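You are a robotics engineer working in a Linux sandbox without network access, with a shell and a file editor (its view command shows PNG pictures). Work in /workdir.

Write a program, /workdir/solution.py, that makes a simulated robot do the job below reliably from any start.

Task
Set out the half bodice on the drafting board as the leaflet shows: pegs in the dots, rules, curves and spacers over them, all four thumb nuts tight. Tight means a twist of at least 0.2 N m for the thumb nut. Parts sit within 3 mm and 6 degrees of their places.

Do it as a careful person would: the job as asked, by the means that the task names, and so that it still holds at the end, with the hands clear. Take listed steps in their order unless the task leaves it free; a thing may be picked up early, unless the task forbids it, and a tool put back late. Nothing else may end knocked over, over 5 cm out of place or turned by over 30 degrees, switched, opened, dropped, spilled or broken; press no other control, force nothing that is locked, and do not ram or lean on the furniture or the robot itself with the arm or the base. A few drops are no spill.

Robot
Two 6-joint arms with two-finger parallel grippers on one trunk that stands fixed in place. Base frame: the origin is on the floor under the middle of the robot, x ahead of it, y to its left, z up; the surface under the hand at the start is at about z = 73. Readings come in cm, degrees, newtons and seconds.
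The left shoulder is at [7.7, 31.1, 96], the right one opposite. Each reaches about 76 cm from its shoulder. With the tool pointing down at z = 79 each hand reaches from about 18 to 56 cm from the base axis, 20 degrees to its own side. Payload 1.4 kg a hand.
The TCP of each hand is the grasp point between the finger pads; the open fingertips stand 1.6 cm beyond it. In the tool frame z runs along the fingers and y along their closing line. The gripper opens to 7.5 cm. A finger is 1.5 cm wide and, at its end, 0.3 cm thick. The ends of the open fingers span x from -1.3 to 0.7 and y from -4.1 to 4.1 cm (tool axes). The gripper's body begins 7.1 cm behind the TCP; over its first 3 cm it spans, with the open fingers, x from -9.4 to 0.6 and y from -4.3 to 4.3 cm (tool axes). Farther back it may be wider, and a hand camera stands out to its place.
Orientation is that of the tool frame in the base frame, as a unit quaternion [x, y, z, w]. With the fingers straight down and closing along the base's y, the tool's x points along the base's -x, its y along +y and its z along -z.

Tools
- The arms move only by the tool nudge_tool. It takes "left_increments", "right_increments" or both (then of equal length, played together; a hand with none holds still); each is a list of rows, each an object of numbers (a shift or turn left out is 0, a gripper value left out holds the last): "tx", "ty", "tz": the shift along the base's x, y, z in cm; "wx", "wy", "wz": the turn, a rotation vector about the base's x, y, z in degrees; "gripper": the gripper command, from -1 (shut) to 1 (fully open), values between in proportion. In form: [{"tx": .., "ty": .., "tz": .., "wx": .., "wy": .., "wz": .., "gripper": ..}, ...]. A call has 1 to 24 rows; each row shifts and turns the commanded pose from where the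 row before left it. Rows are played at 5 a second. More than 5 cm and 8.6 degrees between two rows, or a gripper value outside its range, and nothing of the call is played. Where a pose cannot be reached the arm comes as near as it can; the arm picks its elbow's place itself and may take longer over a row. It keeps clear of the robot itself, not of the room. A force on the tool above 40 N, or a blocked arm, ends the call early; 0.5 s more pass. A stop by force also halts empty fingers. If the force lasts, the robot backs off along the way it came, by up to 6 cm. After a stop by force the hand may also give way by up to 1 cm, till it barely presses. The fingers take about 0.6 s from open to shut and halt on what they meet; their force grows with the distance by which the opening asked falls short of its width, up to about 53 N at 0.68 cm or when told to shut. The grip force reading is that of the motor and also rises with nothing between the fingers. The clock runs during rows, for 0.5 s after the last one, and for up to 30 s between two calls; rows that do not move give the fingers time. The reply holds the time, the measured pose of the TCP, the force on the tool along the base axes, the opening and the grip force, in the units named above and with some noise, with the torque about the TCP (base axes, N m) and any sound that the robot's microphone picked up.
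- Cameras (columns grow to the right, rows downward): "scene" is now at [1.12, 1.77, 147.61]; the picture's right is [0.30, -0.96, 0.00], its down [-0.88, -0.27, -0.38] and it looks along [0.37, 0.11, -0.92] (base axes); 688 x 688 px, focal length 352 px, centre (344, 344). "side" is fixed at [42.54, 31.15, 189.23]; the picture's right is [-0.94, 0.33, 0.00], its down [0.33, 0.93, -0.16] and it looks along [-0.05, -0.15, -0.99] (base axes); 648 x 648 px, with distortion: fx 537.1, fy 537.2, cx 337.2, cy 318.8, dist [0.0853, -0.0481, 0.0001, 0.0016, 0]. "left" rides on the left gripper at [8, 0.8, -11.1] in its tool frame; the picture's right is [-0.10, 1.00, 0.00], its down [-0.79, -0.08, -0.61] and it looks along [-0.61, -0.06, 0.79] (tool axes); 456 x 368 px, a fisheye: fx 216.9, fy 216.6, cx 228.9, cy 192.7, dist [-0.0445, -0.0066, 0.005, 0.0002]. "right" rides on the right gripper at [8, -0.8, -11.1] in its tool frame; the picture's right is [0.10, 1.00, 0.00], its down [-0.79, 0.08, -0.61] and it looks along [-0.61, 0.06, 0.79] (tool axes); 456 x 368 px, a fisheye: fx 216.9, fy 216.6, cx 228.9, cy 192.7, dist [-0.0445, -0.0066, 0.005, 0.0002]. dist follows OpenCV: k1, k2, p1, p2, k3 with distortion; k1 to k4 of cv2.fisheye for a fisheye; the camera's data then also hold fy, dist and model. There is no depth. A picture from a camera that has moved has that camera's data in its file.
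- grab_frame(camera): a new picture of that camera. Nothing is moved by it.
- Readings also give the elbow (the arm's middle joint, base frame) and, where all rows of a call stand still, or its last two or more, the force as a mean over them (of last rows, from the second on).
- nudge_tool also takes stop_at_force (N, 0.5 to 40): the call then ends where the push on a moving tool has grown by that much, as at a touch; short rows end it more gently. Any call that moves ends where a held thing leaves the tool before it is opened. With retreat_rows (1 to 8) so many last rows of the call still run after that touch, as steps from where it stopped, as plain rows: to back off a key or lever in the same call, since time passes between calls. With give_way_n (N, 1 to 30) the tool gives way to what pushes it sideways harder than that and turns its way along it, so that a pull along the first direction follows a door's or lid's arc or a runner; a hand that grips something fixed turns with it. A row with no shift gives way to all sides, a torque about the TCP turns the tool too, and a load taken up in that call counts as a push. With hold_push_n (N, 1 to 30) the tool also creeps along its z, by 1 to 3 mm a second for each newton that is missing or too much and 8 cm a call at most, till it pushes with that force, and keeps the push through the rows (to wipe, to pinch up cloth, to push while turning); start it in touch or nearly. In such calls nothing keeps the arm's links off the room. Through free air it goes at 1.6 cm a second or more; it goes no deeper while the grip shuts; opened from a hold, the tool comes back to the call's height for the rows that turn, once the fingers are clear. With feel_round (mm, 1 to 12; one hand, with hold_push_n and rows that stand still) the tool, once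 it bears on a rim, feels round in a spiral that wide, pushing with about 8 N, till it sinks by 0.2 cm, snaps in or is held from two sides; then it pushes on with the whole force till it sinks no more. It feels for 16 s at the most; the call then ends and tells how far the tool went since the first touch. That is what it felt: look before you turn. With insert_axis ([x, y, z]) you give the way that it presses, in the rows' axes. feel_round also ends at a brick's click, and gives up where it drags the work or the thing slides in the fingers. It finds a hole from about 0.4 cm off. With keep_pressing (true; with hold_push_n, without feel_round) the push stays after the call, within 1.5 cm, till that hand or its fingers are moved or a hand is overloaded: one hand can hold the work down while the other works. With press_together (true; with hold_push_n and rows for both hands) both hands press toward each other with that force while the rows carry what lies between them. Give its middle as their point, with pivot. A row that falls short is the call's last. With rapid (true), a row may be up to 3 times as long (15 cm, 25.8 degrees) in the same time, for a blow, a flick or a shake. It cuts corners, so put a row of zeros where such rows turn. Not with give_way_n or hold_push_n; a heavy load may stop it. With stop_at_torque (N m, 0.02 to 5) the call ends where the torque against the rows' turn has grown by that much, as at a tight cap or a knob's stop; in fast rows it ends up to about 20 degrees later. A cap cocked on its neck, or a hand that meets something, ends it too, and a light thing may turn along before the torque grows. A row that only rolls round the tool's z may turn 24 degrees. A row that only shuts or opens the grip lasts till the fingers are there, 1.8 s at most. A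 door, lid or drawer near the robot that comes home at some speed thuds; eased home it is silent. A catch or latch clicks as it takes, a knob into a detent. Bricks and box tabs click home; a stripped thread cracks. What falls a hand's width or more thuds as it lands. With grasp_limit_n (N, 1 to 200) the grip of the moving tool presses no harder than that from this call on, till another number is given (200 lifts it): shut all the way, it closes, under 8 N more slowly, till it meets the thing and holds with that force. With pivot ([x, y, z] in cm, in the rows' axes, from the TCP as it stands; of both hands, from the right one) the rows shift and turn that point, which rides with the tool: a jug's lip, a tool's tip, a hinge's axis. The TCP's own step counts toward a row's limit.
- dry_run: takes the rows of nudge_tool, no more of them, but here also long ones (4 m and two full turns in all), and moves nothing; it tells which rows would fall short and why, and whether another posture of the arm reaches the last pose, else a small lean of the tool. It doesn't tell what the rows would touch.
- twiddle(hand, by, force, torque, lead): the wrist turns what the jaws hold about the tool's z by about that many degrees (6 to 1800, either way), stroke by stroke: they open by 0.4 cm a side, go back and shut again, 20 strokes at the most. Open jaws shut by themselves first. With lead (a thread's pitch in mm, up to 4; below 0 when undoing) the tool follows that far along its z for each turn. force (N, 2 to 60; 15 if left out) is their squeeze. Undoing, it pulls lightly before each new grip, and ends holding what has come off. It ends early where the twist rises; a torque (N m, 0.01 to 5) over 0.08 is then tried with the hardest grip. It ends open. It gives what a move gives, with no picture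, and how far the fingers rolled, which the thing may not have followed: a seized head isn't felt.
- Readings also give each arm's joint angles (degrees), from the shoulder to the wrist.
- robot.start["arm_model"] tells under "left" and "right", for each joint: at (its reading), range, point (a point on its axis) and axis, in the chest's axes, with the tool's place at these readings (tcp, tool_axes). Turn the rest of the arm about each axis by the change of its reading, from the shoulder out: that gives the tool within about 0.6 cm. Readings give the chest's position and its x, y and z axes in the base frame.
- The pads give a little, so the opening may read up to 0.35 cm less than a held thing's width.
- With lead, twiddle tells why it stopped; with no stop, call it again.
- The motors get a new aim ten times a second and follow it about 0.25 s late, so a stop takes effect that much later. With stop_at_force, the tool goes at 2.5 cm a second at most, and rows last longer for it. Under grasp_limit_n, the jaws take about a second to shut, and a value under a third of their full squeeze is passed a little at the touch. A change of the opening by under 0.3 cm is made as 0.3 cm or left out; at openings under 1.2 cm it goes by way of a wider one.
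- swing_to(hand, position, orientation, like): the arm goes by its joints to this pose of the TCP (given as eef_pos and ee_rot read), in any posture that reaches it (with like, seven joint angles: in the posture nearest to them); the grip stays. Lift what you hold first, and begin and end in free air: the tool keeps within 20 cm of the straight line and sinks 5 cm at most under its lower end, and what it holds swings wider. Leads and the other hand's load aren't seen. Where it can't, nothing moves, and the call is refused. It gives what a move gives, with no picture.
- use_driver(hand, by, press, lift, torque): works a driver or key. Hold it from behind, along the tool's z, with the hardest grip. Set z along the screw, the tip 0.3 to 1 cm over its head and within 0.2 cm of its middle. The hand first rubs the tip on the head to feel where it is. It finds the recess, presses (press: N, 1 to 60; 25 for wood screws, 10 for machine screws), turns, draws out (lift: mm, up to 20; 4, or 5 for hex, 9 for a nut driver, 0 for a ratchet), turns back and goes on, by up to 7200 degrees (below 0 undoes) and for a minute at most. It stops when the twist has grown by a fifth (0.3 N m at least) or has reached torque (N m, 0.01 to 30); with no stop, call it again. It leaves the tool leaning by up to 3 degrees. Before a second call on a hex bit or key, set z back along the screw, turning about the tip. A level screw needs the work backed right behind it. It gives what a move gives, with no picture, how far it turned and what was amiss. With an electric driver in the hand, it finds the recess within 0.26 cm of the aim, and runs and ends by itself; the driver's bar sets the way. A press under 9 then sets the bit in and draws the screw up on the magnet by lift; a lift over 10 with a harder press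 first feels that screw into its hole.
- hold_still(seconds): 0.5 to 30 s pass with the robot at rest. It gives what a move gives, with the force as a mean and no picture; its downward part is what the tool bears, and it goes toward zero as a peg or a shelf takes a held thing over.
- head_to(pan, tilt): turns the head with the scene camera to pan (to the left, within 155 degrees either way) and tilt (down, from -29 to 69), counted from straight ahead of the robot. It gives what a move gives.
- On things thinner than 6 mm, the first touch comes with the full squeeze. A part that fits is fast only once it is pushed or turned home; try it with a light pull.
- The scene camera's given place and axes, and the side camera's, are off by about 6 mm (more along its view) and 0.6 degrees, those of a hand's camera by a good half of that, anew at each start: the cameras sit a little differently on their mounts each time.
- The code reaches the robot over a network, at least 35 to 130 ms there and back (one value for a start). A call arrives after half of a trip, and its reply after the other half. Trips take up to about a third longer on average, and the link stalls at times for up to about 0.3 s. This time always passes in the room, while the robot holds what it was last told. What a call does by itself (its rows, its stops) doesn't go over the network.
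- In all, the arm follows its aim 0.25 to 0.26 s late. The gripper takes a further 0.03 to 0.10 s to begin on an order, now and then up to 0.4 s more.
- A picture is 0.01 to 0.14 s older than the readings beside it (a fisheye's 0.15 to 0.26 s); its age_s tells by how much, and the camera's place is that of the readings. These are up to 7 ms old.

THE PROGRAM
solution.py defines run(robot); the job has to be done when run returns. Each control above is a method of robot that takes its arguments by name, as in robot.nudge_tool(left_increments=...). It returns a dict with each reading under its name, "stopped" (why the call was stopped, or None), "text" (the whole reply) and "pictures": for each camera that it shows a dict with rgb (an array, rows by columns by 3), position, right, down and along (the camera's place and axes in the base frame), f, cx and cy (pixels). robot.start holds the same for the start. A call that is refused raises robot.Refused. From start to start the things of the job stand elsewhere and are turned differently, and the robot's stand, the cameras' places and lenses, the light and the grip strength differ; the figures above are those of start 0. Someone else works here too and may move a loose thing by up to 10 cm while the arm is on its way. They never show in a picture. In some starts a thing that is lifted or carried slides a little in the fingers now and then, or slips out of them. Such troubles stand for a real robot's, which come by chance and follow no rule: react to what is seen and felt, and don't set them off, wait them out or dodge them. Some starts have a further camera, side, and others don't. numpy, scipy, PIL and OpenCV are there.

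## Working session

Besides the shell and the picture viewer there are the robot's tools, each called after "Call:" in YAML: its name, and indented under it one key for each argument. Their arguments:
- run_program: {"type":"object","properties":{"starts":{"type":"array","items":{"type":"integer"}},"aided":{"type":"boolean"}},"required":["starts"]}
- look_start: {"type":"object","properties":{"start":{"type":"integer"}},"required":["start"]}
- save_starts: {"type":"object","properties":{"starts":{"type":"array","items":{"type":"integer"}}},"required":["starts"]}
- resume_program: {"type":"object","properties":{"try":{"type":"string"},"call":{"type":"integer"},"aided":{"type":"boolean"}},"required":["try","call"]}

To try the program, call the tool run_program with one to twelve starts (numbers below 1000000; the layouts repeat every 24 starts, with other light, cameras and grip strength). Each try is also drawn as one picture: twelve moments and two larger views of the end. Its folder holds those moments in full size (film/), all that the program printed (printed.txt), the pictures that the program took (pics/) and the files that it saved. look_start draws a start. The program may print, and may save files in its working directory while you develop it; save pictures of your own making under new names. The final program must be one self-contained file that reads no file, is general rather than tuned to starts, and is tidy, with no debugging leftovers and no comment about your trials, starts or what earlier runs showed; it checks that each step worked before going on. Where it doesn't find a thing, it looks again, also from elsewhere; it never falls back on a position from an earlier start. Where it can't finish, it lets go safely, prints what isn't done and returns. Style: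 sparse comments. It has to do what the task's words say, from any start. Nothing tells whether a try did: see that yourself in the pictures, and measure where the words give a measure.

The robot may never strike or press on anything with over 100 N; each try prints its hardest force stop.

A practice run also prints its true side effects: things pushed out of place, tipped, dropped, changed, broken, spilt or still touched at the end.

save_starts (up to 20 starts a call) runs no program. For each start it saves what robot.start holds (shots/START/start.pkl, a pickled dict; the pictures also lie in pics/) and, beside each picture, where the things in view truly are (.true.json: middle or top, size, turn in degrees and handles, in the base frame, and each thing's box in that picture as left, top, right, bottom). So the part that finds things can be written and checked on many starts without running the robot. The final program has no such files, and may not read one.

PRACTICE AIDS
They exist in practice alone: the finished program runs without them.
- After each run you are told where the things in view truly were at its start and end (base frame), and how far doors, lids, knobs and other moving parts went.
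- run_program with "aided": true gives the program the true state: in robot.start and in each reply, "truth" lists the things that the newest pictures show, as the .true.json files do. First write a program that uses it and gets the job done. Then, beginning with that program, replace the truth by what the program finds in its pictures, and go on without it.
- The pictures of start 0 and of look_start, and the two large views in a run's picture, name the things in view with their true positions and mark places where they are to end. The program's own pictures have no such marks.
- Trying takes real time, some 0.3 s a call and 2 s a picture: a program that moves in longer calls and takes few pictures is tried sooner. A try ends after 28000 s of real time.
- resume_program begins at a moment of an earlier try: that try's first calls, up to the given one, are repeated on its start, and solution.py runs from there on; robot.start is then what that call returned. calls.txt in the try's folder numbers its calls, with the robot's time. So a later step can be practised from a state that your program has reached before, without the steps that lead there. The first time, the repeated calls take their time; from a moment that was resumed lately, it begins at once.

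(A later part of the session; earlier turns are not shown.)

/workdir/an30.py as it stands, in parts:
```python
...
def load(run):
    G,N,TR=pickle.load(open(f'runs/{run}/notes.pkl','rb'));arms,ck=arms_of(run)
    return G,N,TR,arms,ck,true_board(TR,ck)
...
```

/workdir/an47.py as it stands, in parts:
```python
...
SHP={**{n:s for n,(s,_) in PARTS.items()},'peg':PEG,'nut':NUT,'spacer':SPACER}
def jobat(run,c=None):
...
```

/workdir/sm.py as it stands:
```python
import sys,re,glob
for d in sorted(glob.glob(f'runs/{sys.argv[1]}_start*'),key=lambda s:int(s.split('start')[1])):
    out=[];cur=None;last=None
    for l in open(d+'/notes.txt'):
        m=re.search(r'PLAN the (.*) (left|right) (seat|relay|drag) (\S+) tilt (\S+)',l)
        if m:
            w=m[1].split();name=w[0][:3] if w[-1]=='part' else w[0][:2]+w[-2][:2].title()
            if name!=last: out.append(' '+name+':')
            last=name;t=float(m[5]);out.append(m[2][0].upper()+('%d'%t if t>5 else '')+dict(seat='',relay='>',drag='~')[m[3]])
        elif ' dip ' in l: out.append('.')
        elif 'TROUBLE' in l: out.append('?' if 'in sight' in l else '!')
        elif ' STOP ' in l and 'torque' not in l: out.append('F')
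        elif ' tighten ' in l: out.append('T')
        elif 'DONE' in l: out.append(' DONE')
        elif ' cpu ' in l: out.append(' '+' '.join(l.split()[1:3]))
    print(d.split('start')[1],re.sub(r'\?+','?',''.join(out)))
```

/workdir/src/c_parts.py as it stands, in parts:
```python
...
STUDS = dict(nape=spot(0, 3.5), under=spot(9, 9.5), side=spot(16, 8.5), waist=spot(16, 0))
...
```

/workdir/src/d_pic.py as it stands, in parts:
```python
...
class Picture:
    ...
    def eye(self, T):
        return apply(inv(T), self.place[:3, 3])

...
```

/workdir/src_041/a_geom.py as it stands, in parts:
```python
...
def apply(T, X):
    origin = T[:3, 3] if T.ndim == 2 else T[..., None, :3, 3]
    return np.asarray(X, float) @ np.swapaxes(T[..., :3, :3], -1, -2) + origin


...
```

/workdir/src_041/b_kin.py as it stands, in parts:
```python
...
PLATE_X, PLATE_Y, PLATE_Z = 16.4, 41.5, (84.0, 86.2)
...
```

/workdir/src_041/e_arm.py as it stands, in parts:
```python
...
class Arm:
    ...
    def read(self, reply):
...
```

View /workdir/start0/pics/000_side.png

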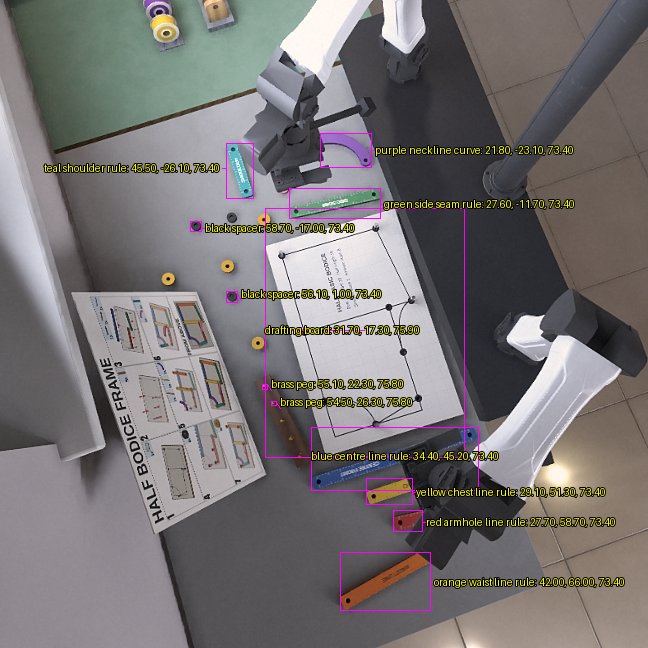

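```bash
cd /workdir && for r in 028 029 030 031 032 033 034 035 036 037 038 039; do for d in runs/${r}_start*; do [ -f $d/notes.txt ] && grep -H "slipped" $d/notes.txt | grep TROUBLE | sed 's/runs\///; s/\/notes.txt//' | cut -c1-100; done; done; ls runs | cut -d_ -f1 | uniq -c | tail -16 | tr '\n' ' '; python3 sm.py 037
```

```text
      1 027       1 028       1 029       1 030      12 031       2 032      12 033      12 034       1 035       1 036      12 037       6 038       1 039       1 040       6 041       6 042 72  peNe:L. peCh:L. peSh:L. peMi:L. peAr:L. gre:L10. red:L. blu:LL. spNa:L35. spSh:R10>L. spMi:R28. ora:L10. yel:L. pur:R20>L. pin:R20. tea:R>L. thWa:R..T thSi:L.T thNa:R28>L.T thUn:R54>L10.!T DONE t2663 w5958
74  peNe:L. peCh:L. peSh:L. peMi:L!L. peAr:L. gre:R. red:LF!L. blu:L. spNa:L20. spSh:L10. spMi:L28. ora:L10.... yel:L. pur:L28. pin:R20F!R20. tea:R20>L. thWa:R35>R10..TTT thSi:R42>L...T thNa:R42>L...T thUn:R54>!R56~!R56~!R56~!R56~!?R56~!R56~!R56~!! t2969 w4988
75  peNe:L10. peCh:L10. peSh:L. peMi:L. peAr:L. gre:R10. red:L. blu:L. spNa:L. spSh:L20. spMi:R28. ora:L10F!L20........!F!L.. yel:L.... pur:R>!R>!R>!R>!R20>L. pin:R10..... tea:R>L. thWa:R.T thSi:L..T thNa:R20>L.T thUn:R48>L...FFFFFFFFFFF.F!T DONE t3591 w6955
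78  peNe:L20. peCh:L20. peSh:L20. peMi:L20. peAr:L20. gre:R. red:L10. blu:L10. spNa:L20. spSh:L28. spMi:L42. ora:L10. yel:L. pur:R>L. pin:R10. tea:R10>L. thWa:R28>R10..T thSi:R42>R.T thNa:R42>L.T thUn:R54>L.T DONE t2216 w3933
85  peNe:L20. peCh:L20. peSh:L20. peMi:L20. peAr:L20. gre:L. red:L. blu:L. spNa:L20. spSh:L28. spMi:L42>L. ora:L10. yel:L. pur:R>L. pin:R28. tea:R10>L. thWa:R20.T thSi:R28>L.....T thNa:L28>LF!L.T thUn:R35>L.T DONE t2357 w4652
86  peNe:L10. peCh:L10. peSh:L. peMi:L. peAr:L. gre:R. red:L. blu:L. spNa:L35.F spSh:R35>L. spMi:L42>L. ora:L. yel:L. pur:R20>L. pin:R20R20. tea:R>L. thWa:R10.T thSi:R.T thNa:R20>L.T thUn:R42>L..T DONE t2373 w4409
87  peNe:L. peCh:L. peSh:L20. peMi:L10. peAr:L20. gre:L. red:L. blu:L. spNa:L. spSh:R20>L. spMi:L42>L. ora:L. yel:L. pur:R20>L. pin:R10>L. tea:R>L. thWa:R.T thSi:L..T thNa:R28>L.T thUn:R35>L10...!T DONE t2788 w6392
88  peNe:L. peCh:L. peSh:L. peMi:L. peAr:L. gre:R>L. red:L. blu:L. spNa:L28. spSh:R35!R28!L35. spMi:R10. ora:L10. yel:L. pur:R20>L. pin:R. tea:R20>L. thWa:R.T thSi:R..T thNa:R28>L.T thUn:R48>L10...!T DONE t2561 w5009
92  peNe:L10. peCh:L10. peSh:L. peMi:L. peAr:L10. gre:LL10LL20LL20LL20LL20LL20LL20LL20 t603 w635
93  peNe:L. peCh:L. peSh:L. peMi:L. peAr:L. gre:L. red:L. blu:L. spNa:L. spSh:L20. spMi:L20. ora:L28.. yel:LF!L. pur:L. pin:L20. tea:R10>L. thWa:L..T thSi:R.T thNa:R42>!L42>L.T thUn:R42>!R42>!R20>!R20>!R20>!R20>!R20>!?R42>!R42>!! t2664 w4334
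94  peNe:L35. peCh:L35... peSh:L20. peMi:L35. peAr:L20.. gre:R. red:L. blu:L10. spNa:L28!L10. spSh:L35. spMi:R35. ora:L10. yel:L. pur:R>L. pin:R43~R48>L. tea:R>L. thWa:R10.T thSi:R.T thNa:R20>L.T thUn:R48>L.T DONE t2397 w4611
95  peNe:L28. peCh:L35. peSh:L20.... peMi:L42. peAr:L42. gre:R>L. red:L10. blu:L. spNa:L20. spSh:L28.. spMi:R20. ora:L10. yel:L. pur:R>L. pin:R10. tea:R>L. thWa:R.T thSi:R.T thNa:R20>FL.T thUn:R48>L........!L...T DONE t2676 w5599
```

```bash
cd /workdir && for r in 031 033 034 037; do for d in runs/${r}_start*; do grep -HE "TROUBLE|STOP" $d/notes.txt | grep -iE "slip|left the tool" | sed 's/runs\///; s/\/notes.txt//' | cut -c1-140; done; done; grep -hE "TROUBLE" runs/037_start*/notes.txt | cut -d' ' -f5- | sort | uniq -c | sort -rn; cat runs/037_start74/printed.txt | tail -20
```

```text
037_start74:c370 t709 w747 STOP stopped in row 7 (left hand): the held thing left the tool; the commanded pose is now the measured one
037_start74:c832 t1430 w1701 STOP stopped in row 8 (right hand): the held thing left the tool; the commanded pose is now the measured one
037_start75:c517 t902 w1103 STOP stopped in row 13 (left hand): the held thing left the tool; the commanded pose is now the measured one
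037_start75:c760 t1218 w1487 STOP stopped in row 7 (left hand): the held thing left the tool; the commanded pose is now the measured one
037_start75:c760 t1218 w1487 TROUBLE the left arm was stopped on its way: stopped in row 7 (left hand): the held thing left the tool; the co
037_start75:c1989 t3347 w6164 STOP stopped in row 12 (left hand): the held thing left the tool; the commanded pose is now the measured one
037_start85:c1078 t1909 w3402 STOP stopped in row 6 (left hand): the held thing left the tool; the commanded pose is now the measured one
037_start93:c555 t910 w1217 STOP stopped in row 1 (left hand): the held thing left the tool; the commanded pose is now the measured one
037_start95:c1051 t1895 w3111 STOP stopped in row 7 (right hand): the held thing left the tool; the commanded pose is now the measured one
     17 the nut is not where it was
      4 the purple is not where it was
      3 the nut does not get tight
      2 the spacer is not where it was
      2 nothing for the thumb nut at the under point is in sight and in reach
      2 if not NT[1:] and (time.time()-W0>WALL or NT[0]>=TROUBLES): NT.append(1);raise Enough()
      1 the yellow does not lie in its place
      1 the red does not lie in its place
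      1 the pink does not lie in its place
      1 the peg is not where it was
      1 the orange does not lie in its place
      1 the orange does not go on
      1 the nut does not lie in its place
      1 the nut does not go on
      1 the left arm was stopped on its way: stopped in row 7 (left hand): the held thing left the tool; the commanded pose is now the measured one
      1 the fingers missed the nut
      1 the fingers did not close on the spacer
      1 the fingers did not close on the nut
Trying again for the peg at the mid point: the peg is not where it was.
Trying again for the red part: the red does not lie in its place.
Trying again for the pink part: the pink does not lie in its place.
Trying again for the thumb nut at the under point: the fingers did not close on the nut.
Trying again for the thumb nut at the under point: the nut is not where it was.
Trying again for the thumb nut at the under point: the nut is not where it was.
Trying again for the thumb nut at the under point: the nut is not where it was.
Trying again for the thumb nut at the under point: the nut is not where it was.
Trying again for the thumb nut at the under point: nothing for the thumb nut at the under point is in sight and in reach.
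Trying again for the thumb nut at the under point: the nut is not where it was.
Trying again for the thumb nut at the under point: the nut is not where it was.
Trying again for the thumb nut at the under point: the nut is not where it was.
```

```bash
cd /workdir && for r in 031 033 034 036 038 039 040; do python3 sm.py $r | grep -E "F|!" | sed -E 's/ [a-zA-Z]+:[LR0-9>~.T]+( |$)/ /g; s/ [a-zA-Z]+:[LR0-9>~.T]+( |$)/ /g; s/ [a-zA-Z]+:[LR0-9>~.T]+( |$)/ /g;s/ [a-zA-Z]+:[LR0-9>~.T]+( |$)/ /g' | sed "s/^/$r /" | cut -c1-200; done; grep -c "left the tool" runs/0[23]*/notes.txt | grep -v ":0"
```

```text
031 1 ..........!...? t808 w673
031 2 F........!..F!F..F!F............!..................!...............!..................? t3450 w3627
031 3 ...............................!........!........!........!........!..............? t2881 w3525
031 7 ...................................!.........!........!........!........!........!........!........! t4353 w10971
031 8 .............!.........? t1254 w1060
031 10 .................!.........? t1134 w1017
031 11 .............!..................!..............T....!? t2521 w2859
031 12 ........................!........! t1348 w1295
033 30  pur:R>!R>L. pin:R10..! t1595 w2273
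033 34  gre:R!L.F tea:R>! t1404 w2142
033 37  tea:R10>L. thWa:R20..! t1505 w2574
033 38  pur:R20>L.! t1454 w2120
033 39  ora:L!L. pin:R10>L.F tea:R>! t1446 w2134
033 40  pin:R.! t1442 w2190
033 41  pin:R10.! t1478 w2174
033 42  gre:L10.F spSh:L35!L. tea:R>L.! t1365 w2147
033 44  peMi:L..F pur:R20>L.! t1496 w2142
033 45  tea:R10>L.! t1412 w2265
033 46  peCh:L35........!L10. gre:R........!R. red:L.! t1722 w2169
033 47  peCh:L35.F....... yel:L.! t1573 w2108
034 48  peAr:L.F thUn:R50~!R50~!R50~!R50~!R50~!R50~!L10!R50~!R50~!L10!L10!L10!! t2480 w5970
034 49  peMi:L35.F peAr:L35.F thSi:R28>!R28>R.T DONE t2328 w6069
034 50  spNa:L20!L. spSh:R10>!L28. spMi:R42!R35!R>!?! t1134 w1375
034 51  tea:R>L. thUn:R56~!R56~!R48>!R48>!R!L10!R48>!R!L28>!R48>!?R!! t2518 w6061
034 53  tea:R>L.. thWa:L10.T!T thUn:R42>L...!!!T DONE t2564 w6479
034 55  spSh:R>!L!L. spMi:R>!L28. thNa:L35>L.!T DONE t2543 w5831
034 56  spSh:L20!L35. DONE t2468 w6574
034 57  peMi:L35.F pin:R10!R10. thUn:R35>L.!L!L!L42>!L!L!R35~!R35~!L!R35~!L!! t2454 w5571
038 1 !
runs/037_start74/notes.txt:4
runs/037_start75/notes.txt:7
runs/037_start85/notes.txt:2
runs/037_start93/notes.txt:2
runs/037_start95/notes.txt:2
```

```bash
cd /workdir && grep -nE "" runs/037_start75/notes.txt | grep -E "c19[6-9][0-9]|c20[0-9][0-9]" | cut -c1-210 | head -70
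```

```text
1141:c1960 t3307 w6003 STOP stopped in row 7 (left hand): the arm was blocked; the commanded pose is now the measured one
1142:c1960 t3307 w6003 SHORT 0 7 ["left joints allow a turn about the tool's z of: [50.0, -60.0]", 'stops so far: 2', 'stopped in row 7 (left hand): the arm was blocked; the commanded pose is now the measured o
1143:c1961 t3307 w6004 held #1961 nut 0.00 0 [0] moved [-0. -0.  0.] [-0. -0.  0.]
1144:c1961 t3307 w6004 board #1961  0.44 12 moved None
1145:c1961 t3307 w6004 aim step [-1.   -0.53 -0.  ] miss 5.03 over 0.36
1146:c1966 t3316 w6036 STOP stopped in row 7 (left hand): the arm was blocked; the commanded pose is now the measured one
1147:c1966 t3316 w6036 SHORT 0 7 ["left joints allow a turn about the tool's z of: [40.0, -70.0]", 'stops so far: 3', 'stopped in row 7 (left hand): the arm was blocked; the commanded pose is now the measured o
1148:c1968 t3319 w6047 STOP stopped in row 6 (left hand): the arm was blocked; the commanded pose is now the measured one
1149:c1968 t3319 w6047 SHORT 0 6 ["left joints allow a turn about the tool's z of: [40.0, -70.0]", 'stops so far: 4', 'stopped in row 6 (left hand): the arm was blocked; the commanded pose is now the measured o
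1150:c1970 t3322 w6059 STOP stopped in row 6 (left hand): the arm was blocked; the commanded pose is now the measured one
1151:c1970 t3322 w6059 SHORT 0 6 ["left joints allow a turn about the tool's z of: [40.0, -70.0]", 'stops so far: 5', 'stopped in row 6 (left hand): the arm was blocked; the commanded pose is now the measured o
1152:c1972 t3325 w6071 STOP stopped in row 6 (left hand): the arm was blocked; the commanded pose is now the measured one
1153:c1972 t3325 w6071 SHORT 0 6 ["left joints allow a turn about the tool's z of: [40.0, -70.0]", 'stops so far: 6', 'stopped in row 6 (left hand): the arm was blocked; the commanded pose is now the measured o
1154:c1974 t3328 w6083 STOP stopped in row 6 (left hand): the arm was blocked; the commanded pose is now the measured one
1155:c1974 t3328 w6083 SHORT 0 6 ["left joints allow a turn about the tool's z of: [30.0, -70.0]", 'stops so far: 7', 'stopped in row 6 (left hand): the arm was blocked; the commanded pose is now the measured o
1156:c1976 t3331 w6096 STOP stopped in row 6 (left hand): the arm was blocked; the commanded pose is now the measured one
1157:c1976 t3331 w6096 SHORT 0 6 ["left joints allow a turn about the tool's z of: [30.0, -70.0]", 'stops so far: 8', 'stopped in row 6 (left hand): the arm was blocked; the commanded pose is now the measured o
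1158:c1978 t3334 w6108 STOP stopped in row 6 (left hand): the arm was blocked; the commanded pose is now the measured one
1159:c1978 t3334 w6108 SHORT 0 6 ["left joints allow a turn about the tool's z of: [30.0, -70.0]", 'stops so far: 9', 'stopped in row 6 (left hand): the arm was blocked; the commanded pose is now the measured o
1160:c1980 t3337 w6119 STOP stopped in row 6 (left hand): the arm was blocked; the commanded pose is now the measured one
1161:c1980 t3337 w6119 SHORT 0 6 ["left joints allow a turn about the tool's z of: [30.0, -70.0]", 'stops so far: 10', 'stopped in row 6 (left hand): the arm was blocked; the commanded pose is now the measured 
1162:c1982 t3340 w6132 STOP stopped in row 6 (left hand): the arm was blocked; the commanded pose is now the measured one
1163:c1982 t3340 w6132 SHORT 0 6 ["left joints allow a turn about the tool's z of: [30.0, -80.0]", 'stops so far: 11', 'stopped in row 6 (left hand): the arm was blocked; the commanded pose is now the measured 
1164:c1983 t3340 w6133 held #1983 nut 0.00 0 [0] moved [-0. -0. -0.] [-0. -0.  0.]
1165:c1983 t3340 w6133 board #1983  0.57 12 moved [1.58 1.56 0.83]
1166:c1983 t3340 w6133 aim step [-1.11 -0.57  0.  ] miss 5.46 over 0.29
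1167:c1985 t3343 w6142 dip -0.27 -0.27 [-4.22  3.72] [-5.1, 4.6, -0.9]
1168:c1986 t3343 w6143 MISSED nut
1169:c1986 t3343 w6143 TRUTH nut []
1170:c1988 t3344 w6151 held #1988 nut 0.33 14 [0] moved [ 1.69 -0.21 -0.06] [-0.01  0.05 -0.  ]
1171:c1988 t3344 w6151 board #1988  0.50 13 moved None
1172:c1988 t3344 w6151 aim step [-3.69  0.71 -0.  ] miss 18.33 over 2.31
1173:c1989 t3347 w6164 STOP stopped in row 12 (left hand): the held thing left the tool; the commanded pose is now the measured one
1174:c1989 t3347 w6164 SHORT 0 17 ["left joints allow a turn about the tool's z of: [130.0, -50.0]", 'stops so far: 11', 'stopped in row 12 (left hand): the held thing left the tool; the commanded pose is now t
1175:c1989 t3347 w6164 strokes left 10.00 95.00 [[-35.0, 13.0, 139.0, 30.0, 10.0, -81.0], [-51.0, 28.0, 118.0, 46.0, 1.0, -2.0]]
1176:c1994 t3357 w6180 back [-0.02 -0.39  2.16] 0.00
1177:c1998 t3360 w6185 confirm #1998 nut 0.86 38 True [-2.44 -1.76  0.38] [-0.14 -0.12  0.  ]
1178:c1998 t3360 w6185 TRUTH nut []
1179:c1998 t3360 w6185 TROUBLE the fingers missed the nut
1180:c1998 t3360 w6185 CHECKPOINT
1181:c2002 t3371 w6190 follow [(np.float64(1.0), 100)] [np.float64(0.719903114607062)]
1182:c2002 t3371 w6191 stock []
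1183:c2002 t3371 w6191 strokes left 10.00 90.00 [[-35.0, 13.0, 140.0, 30.0, 10.0, -81.0], [-50.0, 27.0, 119.0, 46.0, 2.0, -6.0]]
1184:c2006 t3385 w6200 back [ 0.13 -0.07  0.73] 2.64
1185:c2007 t3388 w6211 cw 88.30 [ 0.15 -0.2   0.71] 2.58 [-3.9, 4.3, 1.1] [-0.01, -0.15, 0.07]
1186:c2008 t3391 w6220 back [ 0.2  -0.07  1.03] 2.67
1187:c2009 t3393 w6234 cw 176.47 [ 0.07 -0.14  0.97] 2.67 [-2.3, 3.7, 3.7] [0.02, -0.08, 0.06]
1188:c2010 t3397 w6242 back [ 0.15 -0.07  0.82] 2.61
1189:c2011 t3400 w6258 cw 264.93 [ 0.11 -0.2   0.79] 2.58 [-3.1, 3.9, 3.8] [-0.12, -0.09, 0.1]
1190:c2012 t3403 w6266 back [ 0.12 -0.09  0.63] 2.67
1191:c2013 t3406 w6279 cw 352.89 [ 0.03 -0.1   0.62] 2.64 [-1.7, 2.7, 2.3] [0.17, -0.04, 0.07]
1192:c2014 t3409 w6288 back [ 0.14 -0.08  0.67] 2.67
1193:c2015 t3412 w6301 cw 440.77 [ 0.06 -0.11  0.65] 2.67 [-3.5, 3.4, 2.9] [0.02, -0.17, 0.05]
1194:c2016 t3415 w6310 back [ 0.07 -0.14  0.61] 2.58
1195:c2017 t3418 w6324 cw 529.12 [-0.02 -0.04  0.59] 2.58 [-3.4, 3.6, 2.3] [0.03, -0.18, 0.09]
1196:c2018 t3421 w6333 back [ 0.06 -0.15  0.53] 2.67
1197:c2019 t3424 w6347 cw 617.76 [-0.07 -0.02  0.53] 2.64 [-2.7, 4.0, 1.9] [-0.02, 0.01, 0.08]
1198:c2020 t3427 w6356 back [ 0.06 -0.18  0.57] 2.67
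1199:c2021 t3430 w6369 cw 706.20 [-0.03 -0.05  0.54] 2.67 [-2.5, 4.9, 2.0] [0.03, -0.11, 0.1]
1200:c2022 t3433 w6379 back [ 0.06 -0.15  0.6 ] 2.67
1201:c2023 t3436 w6392 cw 794.53 [-0.   -0.04  0.6 ] 2.67 [-2.1, 2.7, 1.8] [0.18, -0.08, 0.09]
1202:c2024 t3439 w6402 back [ 0.06 -0.1   0.55] 2.58
1203:c2025 t3442 w6417 cw 882.89 [ 0.02 -0.06  0.54] 2.58 [-2.5, 2.8, 2.7] [0.12, -0.08, 0.08]
1204:c2026 t3445 w6426 back [ 0.05 -0.13  0.59] 2.61
1205:c2027 t3448 w6440 cw 971.42 [-0.01 -0.04  0.58] 2.58 [-3.8, 3.4, 1.9] [0.09, -0.16, 0.08]
1206:c2028 t3452 w6450 back [ 0.07 -0.15  0.59] 2.64
1207:c2029 t3454 w6463 cw 1058.95 [-0.07 -0.    0.56] 2.58 [-2.1, 3.4, 2.3] [0.07, -0.01, 0.08]
1208:c2030 t3457 w6473 back [ 0.05 -0.16  0.59] 2.67
1209:c2031 t3460 w6486 cw 1146.70 [-0.03 -0.05  0.59] 2.67 [-2.7, 2.8, 1.6] [0.0, -0.07, 0.07]
1210:c2032 t3464 w6495 back [-0.   -0.19  0.58] 2.67
```

```bash
cd /workdir && sed -n '1105,1142p' runs/037_start75/notes.txt | cut -c1-260; python3 vn.py 037_start75 1955 1958 1961 1983 -k 2 -n 2 2>&1 | tail -1
```

```text
c1857 t3157 w5372 aim step [-0.93 -0.34 -0.  ] miss 4.50 over 0.31
c1870 t3175 w5461 held #1870 nut 0.00 0 [0] moved [0. 0. 0.] [-0. -0.  0.]
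c1870 t3175 w5461 board #1870  0.00 0 moved None
c1870 t3175 w5461 aim step [-0.61 -0.23 -0.  ] miss 2.92 over 0.24
c1873 t3179 w5473 held #1873 nut 0.00 0 [0] moved [0. 0. 0.] [ 0.  0. -0.]
c1873 t3179 w5473 board #1873  0.00 0 moved None
c1873 t3179 w5473 aim step [-1.09 -0.32 -0.  ] miss 5.18 over 0.40
c1886 t3197 w5560 held #1886 nut 0.00 0 [0] moved [-0.  0.  0.] [0. 0. 0.]
c1886 t3197 w5560 board #1886  0.00 0 moved None
c1886 t3197 w5560 aim step [-0.68 -0.18 -0.  ] miss 3.20 over 0.35
c1899 t3216 w5656 held #1899 nut 0.00 0 [0] moved [ 0. -0.  0.] [-0. -0.  0.]
c1899 t3216 w5656 board #1899  0.00 0 moved None
c1899 t3216 w5656 aim step [-0.62 -0.1  -0.  ] miss 2.84 over 0.36
c1912 t3235 w5742 held #1912 nut 0.00 0 [0] moved [-0. -0.  0.] [-0.  0. -0.]
c1912 t3235 w5742 board #1912  0.00 0 moved None
c1912 t3235 w5742 aim step [-0.56 -0.06 -0.  ] miss 2.57 over 0.36
c1913 t3237 w5748 dip -0.31 -0.31 [-4.6  2.2] [-3.7, 6.1, 3.2]
c1914 t3237 w5748 MISSED nut
c1914 t3237 w5748 TRUTH nut []
c1916 t3239 w5755 held #1916 nut 0.26 11 [1] moved [ 7.47 -0.44  0.05] [-0.02 -0.22 -0.  ]
c1916 t3239 w5755 board #1916  0.00 0 moved None
c1916 t3239 w5755 aim step [-3.23  0.   -0.  ] miss 15.65 over 2.09
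c1918 t3241 w5763 held #1918 nut 0.00 0 [0] moved [0. 0. 0.] [0. 0. 0.]
c1918 t3241 w5763 board #1918  0.00 0 moved None
c1918 t3241 w5763 aim step [-1.02 -0.71 -0.  ] miss 5.49 over 0.49
c1931 t3260 w5830 held #1931 nut 0.00 0 [0] moved [ 0. -0.  0.] [0. 0. 0.]
c1931 t3260 w5830 board #1931  0.00 0 moved None
c1931 t3260 w5830 aim step [-0.37 -0.56 -0.  ] miss 2.62 over 0.23
c1934 t3263 w5841 held #1934 nut 0.00 0 [0] moved [-0.  0.  0.] [-0. -0.  0.]
c1934 t3263 w5841 board #1934  0.00 0 moved None
c1934 t3263 w5841 aim step [-1.   -0.84 -0.  ] miss 5.70 over 0.45
c1944 t3279 w5899 STOP stopped in row 5 (left hand): the arm was blocked; the commanded pose is now the measured one
c1944 t3279 w5899 SHORT 0 5 ["left joints allow a turn about the tool's z of: [110.0, -40.0]", 'stops so far: 1', 'stopped in row 5 (left hand): the arm was blocked; the commanded pose is now the measured one'] [-46.   8. 137.  31.  -9. -70.]
c1948 t3283 w5912 held #1948 nut 0.00 0 [0] moved [0. 0. 0.] [-0. -0. -0.]
c1948 t3283 w5912 board #1948  0.00 0 moved None
c1948 t3283 w5912 aim step [-0.55 -0.49 -0.  ] miss 3.15 over 0.35
c1960 t3307 w6003 STOP stopped in row 7 (left hand): the arm was blocked; the commanded pose is now the measured one
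c1960 t3307 w6003 SHORT 0 7 ["left joints allow a turn about the tool's z of: [50.0, -60.0]", 'stops so far: 2', 'stopped in row 7 (left hand): the arm was blocked; the commanded pose is now the measured one'] [-49.   7. 137.  26.  -9. -46.]
KeyError: 1955
```

```bash
cd /workdir && sed -n '1075,1105p' runs/037_start75/notes.txt | cut -c1-230; python3 vn.py 037_start75 1870 1916 1961 1988 -k 2 -n 2 2>&1 | tail -1
```

```text
c1819 t3112 w5137 TRUTH nut []
c1821 t3113 w5146 held #1821 nut 0.65 24 [1] moved [ 2.41  0.4  -0.17] [ 0.   -6.59 -0.  ]
c1821 t3113 w5146 board #1821  0.61 17 moved [0.7  1.99 0.44]
c1821 t3113 w5146 aim step [-1.7  -0.26 -0.  ] miss 8.75 over 1.35
c1824 t3119 w5171 held #1824 nut 0.00 0 [0] moved [ 0. -0.  0.] [-0.  0. -0.]
c1824 t3119 w5171 board #1824  0.00 0 moved None
c1824 t3119 w5171 aim step [ 0.49 -0.73  0.  ] miss 3.05 over 0.02
c1827 t3122 w5185 held #1827 nut 0.00 0 [0] moved [0. 0. 0.] [-0.  0. -0.]
c1827 t3122 w5185 board #1827  0.00 0 moved None
c1827 t3122 w5185 aim step [-0.53 -0.75 -0.  ] miss 3.58 over 0.09
c1830 t3124 w5199 held #1830 nut 0.00 0 [0] moved [0. 0. 0.] [-0.  0. -0.]
c1830 t3124 w5199 board #1830  0.00 0 moved None
c1830 t3124 w5199 aim step [-0.62 -0.55 -0.  ] miss 3.47 over 0.18
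c1833 t3127 w5213 held #1833 nut 0.00 0 [0] moved [ 0.  0. -0.] [-0. -0. -0.]
c1833 t3127 w5213 board #1833  0.00 0 moved None
c1833 t3127 w5213 aim step [-0.82 -0.57 -0.  ] miss 4.33 over 0.29
c1846 t3146 w5318 held #1846 nut 0.00 0 [0] moved [0. 0. 0.] [-0. -0. -0.]
c1846 t3146 w5318 board #1846  0.00 0 moved None
c1846 t3146 w5318 aim step [-0.66 -0.41 -0.  ] miss 3.35 over 0.24
c1849 t3149 w5333 held #1849 nut 0.00 0 [0] moved [-0. -0. -0.] [ 0. -0. -0.]
c1849 t3149 w5333 board #1849  0.00 0 moved None
c1849 t3149 w5333 aim step [-1.05 -0.66 -0.  ] miss 5.44 over 0.41
c1851 t3152 w5347 dip -0.30 -0.30 [-4.98  1.68] [-2.2, 3.9, 3.6]
c1852 t3152 w5347 MISSED nut
c1852 t3152 w5347 TRUTH nut []
c1854 t3154 w5356 held #1854 nut 0.33 14 [1] moved [ 6.86 -0.62  0.08] [-0.01 -0.19 -0.  ]
c1854 t3154 w5356 board #1854  0.00 0 moved None
c1854 t3154 w5356 aim step [-3.07  0.55 -0.  ] miss 14.67 over 1.94
c1857 t3157 w5372 held #1857 nut 0.00 0 [0] moved [ 0.  0. -0.] [0. 0. 0.]
c1857 t3157 w5372 board #1857  0.00 0 moved None
c1857 t3157 w5372 aim step [-0.93 -0.34 -0.  ] miss 4.50 over 0.31
```

View /workdir/v/a.png

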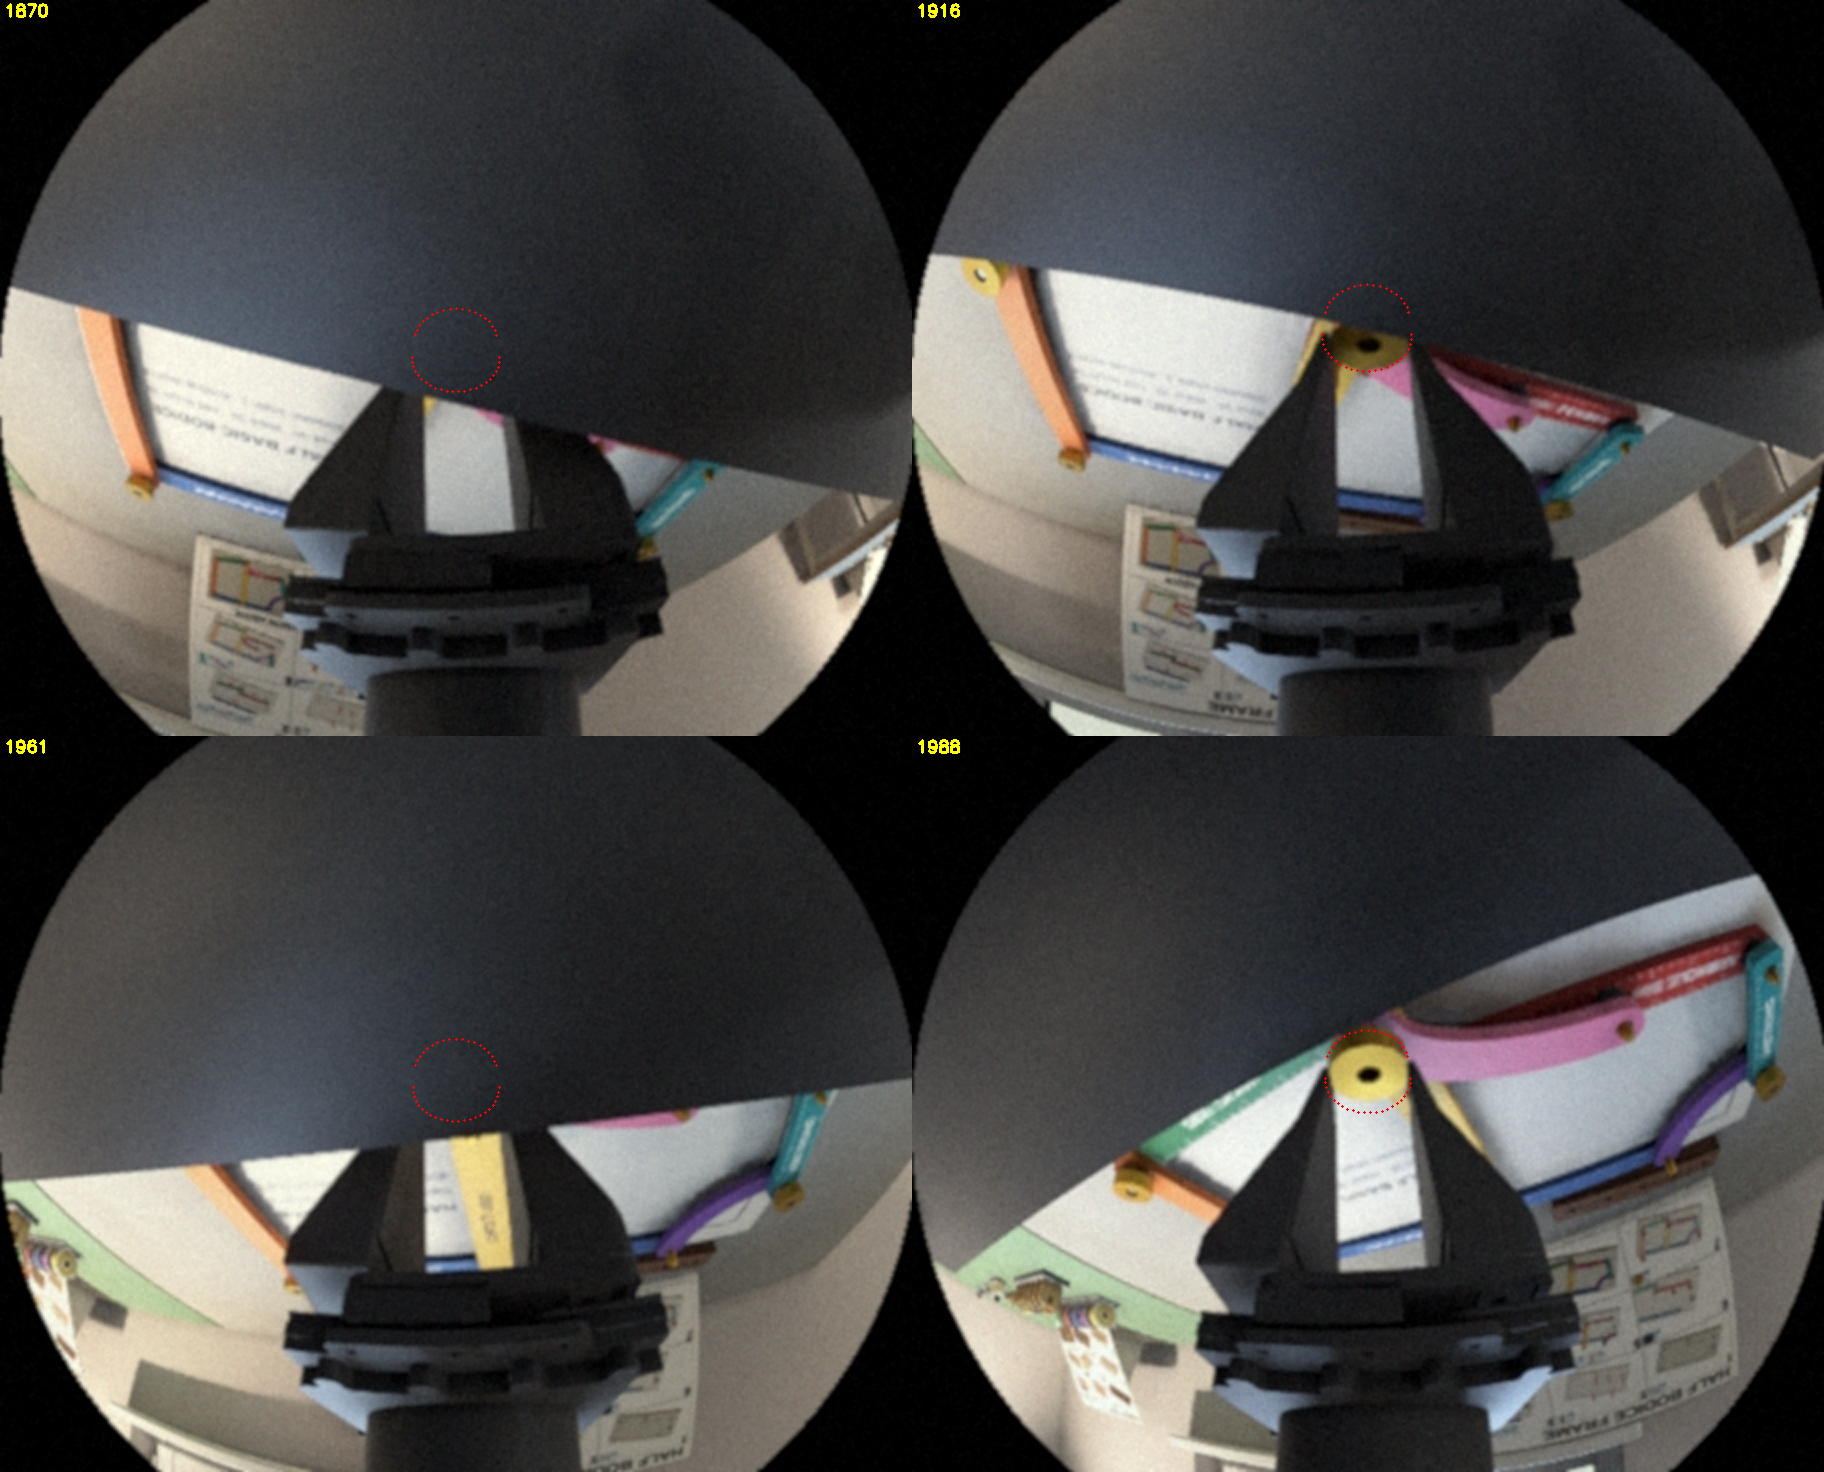

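```bash
cd /workdir && sed -n '1055,1075p' runs/037_start75/notes.txt | cut -c1-200; cat > an59.py <<'E'
# how often does the plate hide the load / the sighted thing
from an47 import *
def hidden(eye,X):
    h=np.zeros(len(X),bool)
    for z in PLATE_Z:
        t=(z-eye[2])/(X[:,2]-eye[2]);P=eye+t[:,None]*(X-eye);h|=(t>0)&(t<1)&(P[:,0]<PLATE_X)&(abs(P[:,1])<PLATE_Y)
    return h
for run in sorted(os.path.basename(r) for r in glob.glob('runs/03[47]_*')):
    try: G,N,TR=pickle.load(open(f'runs/{run}/notes.pkl','rb'));j,c=jobat(run)
    except Exception: continue
    d={}
    for tag,m,place,op,nm,T in N:
        if tag in('held','sight','confirm') and T is not None:
            f=hidden(place[:3,3],apply(T,SHP[nm].hull)).mean()
            if f>0.05: d.setdefault((tag,nm),[]).append((m,round(float(f),1)))
    print(run,'under x %.1f'%apply(j.board,STUDS['under'])[0],{k:(len(v),v[0][0],max(x for _,x in v)) for k,v in d.items()})
E
python3 an59.py
```

```text
c1787 t3054 w5050 held #1787 nut 0.63 22 [0] moved [-0.32  0.07 -0.06] [-0.03 -0.05 -0.  ]
c1789 t3057 w5057 down 0.02 [ 1.87 -1.58] [-0.46 -0.98  0.29] [-2.8, -6.9, 5.3]
c1791 t3061 w5065 CHECKPOINT
c1791 t3061 w5065 PLAN the thumb nut at the under point left seat 3.84 tilt 0.00 [-23.  35. 111.  36.   0.  -1.] [-43.  14. 136.  31.   1. -68.]
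c1797 t3081 w5074 sight #1797 nut 0.82 45 moved [1.54 2.36] -59.36
c1799 t3083 w5075 sight #1799 nut 0.78 43 moved [ 0.57 -0.07] 0.00
c1800 t3085 w5076 land [ 0.22 -0.12 -0.46]
c1804 t3091 w5099 grip nut over -0.05 off [ 0.21 -0.12  0.07] width 2.67
c1808 t3097 w5107 held #1808 nut 0.65 24 [0] moved [ 0.74  0.82 -0.11] [-0.03 -0.46  0.  ]
c1808 t3097 w5107 board #1808  0.53 8 moved [-0.02 -1.12 -0.25]
c1808 t3097 w5107 aim step [-3.72 -0.1  -0.  ] miss 18.44 over 2.48
c1810 t3099 w5109 held #1810 nut 0.32 12 [0] moved [ 0.77  0.63 -0.07] [-0.02 -0.53  0.  ]
c1810 t3099 w5109 board #1810  0.00 0 moved None
c1810 t3099 w5109 aim step [-0.22  0.14 -0.  ] miss 1.05 over 0.43
c1815 t3106 w5115 held #1815 nut 0.39 15 [0] moved [ 1.39  0.14 -0.07] [-0.01 -0.04  0.  ]
c1815 t3106 w5115 board #1815  0.00 0 moved None
c1815 t3106 w5115 aim step [-0.01  0.07 -0.  ] miss 0.23 over 0.39
c1817 t3109 w5125 dip 0.29 0.29 [ 1.77 -1.91] [-1.9, 3.3, 5.4]
c1818 t3112 w5137 thread 0.33 [-0.71 -0.28] [-3.1, 2.4, 5.0] [0.31, -0.07, 0.08]
c1819 t3112 w5137 MISSED nut
c1819 t3112 w5137 TRUTH nut []
034_start48 under x 19.5 {('held', 'nut'): (2, 883, 0.7), ('sight', 'nut'): (2, 1260, 1.0)}
034_start49 under x 25.1 {}
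034_start50 under x 24.2 {}
034_start51 under x 20.8 {}
034_start52 under x 25.3 {}
034_start53 under x 21.4 {('held', 'nut'): (3, 1183, 0.3)}
034_start55 under x 21.7 {}
034_start56 under x 19.6 {('held', 'nut'): (3, 1185, 0.3)}
034_start57 under x 25.2 {}
034_start59 under x 24.0 {}
034_start60 under x 21.1 {}
034_start67 under x 21.3 {}
037_start72 under x 19.7 {('held', 'nut'): (2, 904, 0.1)}
037_start74 under x 24.2 {}
037_start75 under x 20.7 {('held', 'nut'): (22, 1810, 1.0)}
037_start78 under x 25.7 {}
037_start85 under x 24.0 {}
037_start86 under x 22.4 {}
037_start87 under x 19.1 {('held', 'nut'): (21, 885, 1.0)}
037_start88 under x 19.3 {('held', 'nut'): (5, 1097, 0.4)}
037_start92 under x 20.2 {('sight', 'green'): (15, 292, 0.3)}
037_start93 under x 21.7 {}
037_start94 under x 26.0 {}
037_start95 under x 20.0 {('held', 'nut'): (29, 1182, 1.0)}
```

```bash
cd /workdir && cat > an60.py <<'E'
import glob,re
for f in sorted(glob.glob('runs/03[4-9]_*/notes.txt'))+sorted(glob.glob('runs/04[3-9]_*/notes.txt')):
    L=open(f).read().split('\n');out=[];nut=False
    for i,l in enumerate(L):
        if ' PLAN ' in l: nut='thumb nut' in l; nm=l.split()[9] if nut else ''
        if nut and ' dip ' in l:
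            d=float(l.split()[4]);n=L[i+1];s=nm[:2]+':%.2f'%d
            if ' thread ' in n:
                s+='>%s'%n.split()[4]
                s+='M' if 'MISSED' in L[i+2] else ''
            out.append(s)
    if out: print(f[5:-10].replace('_start','/'),' '.join(out))
E
python3 an60.py
```

```text
034/48 wa:0.51>0.44 si:0.44>0.45 na:0.41>0.48
034/49 wa:0.04 wa:0.12>0.47 si:0.40>0.49 na:0.40>0.50 un:0.05 un:0.05 un:0.10>0.07M un:0.41>0.51
034/51 wa:0.53>0.52 si:-0.01 si:0.04 si:0.42>0.50 na:0.43>0.45
034/52 wa:0.55>0.42 si:0.43>0.51 na:-0.05 na:0.41>0.48 un:-0.06 un:0.41>0.50
034/53 wa:0.44>0.57 si:0.43>0.44 na:0.46>0.42 un:-0.10 un:0.06 un:0.44>0.52
034/55 wa:0.44>0.48 si:0.48>0.44 na:0.42>0.50 un:-0.06 un:0.46>0.53
034/56 wa:0.56>0.48 si:0.46>0.43 na:0.41>0.47 un:-0.10 un:0.40>0.46
034/57 wa:0.41>0.60 si:-0.03 si:0.41>0.53 na:-0.00 na:0.41>0.53 un:0.43>0.56
034/59 wa:0.61>0.62 si:0.50>0.46 na:0.42>0.49 un:0.02 un:0.09>0.51
034/60 wa:0.59>0.57 si:0.44>0.42 na:0.42>0.56 un:-0.04 un:0.43>0.50
034/67 wa:0.16>0.46 si:-0.02 si:0.42>0.51 na:0.46>0.58 un:-0.01 un:0.44>0.50
037/72 wa:0.03 wa:0.55>0.51 si:0.40>0.39 na:0.41>0.50 un:0.37>0.45
037/74 wa:0.02 wa:0.56>0.58 si:0.05 si:0.06 si:0.43>0.53 na:-0.07 na:-0.13 na:0.51>0.40
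037/75 wa:0.49>0.45 si:-0.03 si:0.51>0.45 na:0.43>0.51 un:0.29>0.33M un:-0.30 un:-0.31 un:-0.27
037/78 wa:0.06 wa:0.51>0.57 si:0.40>0.47 na:0.50>0.54 un:0.37>0.46
037/85 wa:0.51>0.57 si:-0.04 si:0.05 si:0.10>-0.01M si:0.06 si:0.41>0.50 na:0.41>0.47 un:0.41>0.45
037/86 wa:0.20>0.49 si:0.45>0.40 na:0.41>0.50 un:-0.07 un:0.41>0.53
037/87 wa:0.48>0.48 si:0.03 si:0.54>0.57 na:0.42>0.43 un:-0.04 un:0.01 un:0.45>0.53
037/88 wa:0.50>0.44 si:-0.03 si:0.44>0.49 na:0.43>0.49 un:-0.01 un:0.03 un:0.08>0.48
037/93 wa:0.03 wa:0.48>0.36 si:0.50>0.44 na:0.48>0.56
037/94 wa:0.61>0.61 si:0.48>0.44 na:0.42>0.49 un:0.41>0.47
037/95 wa:0.52>0.49 si:0.36>0.43 na:0.39>0.48 un:-0.07 un:0.04 un:0.28>0.31M un:-0.73 un:-0.40 un:-0.11 un:0.03 un:0.07>0.08M un:-0.08 un:-0.11 un:0.45>0.50
```

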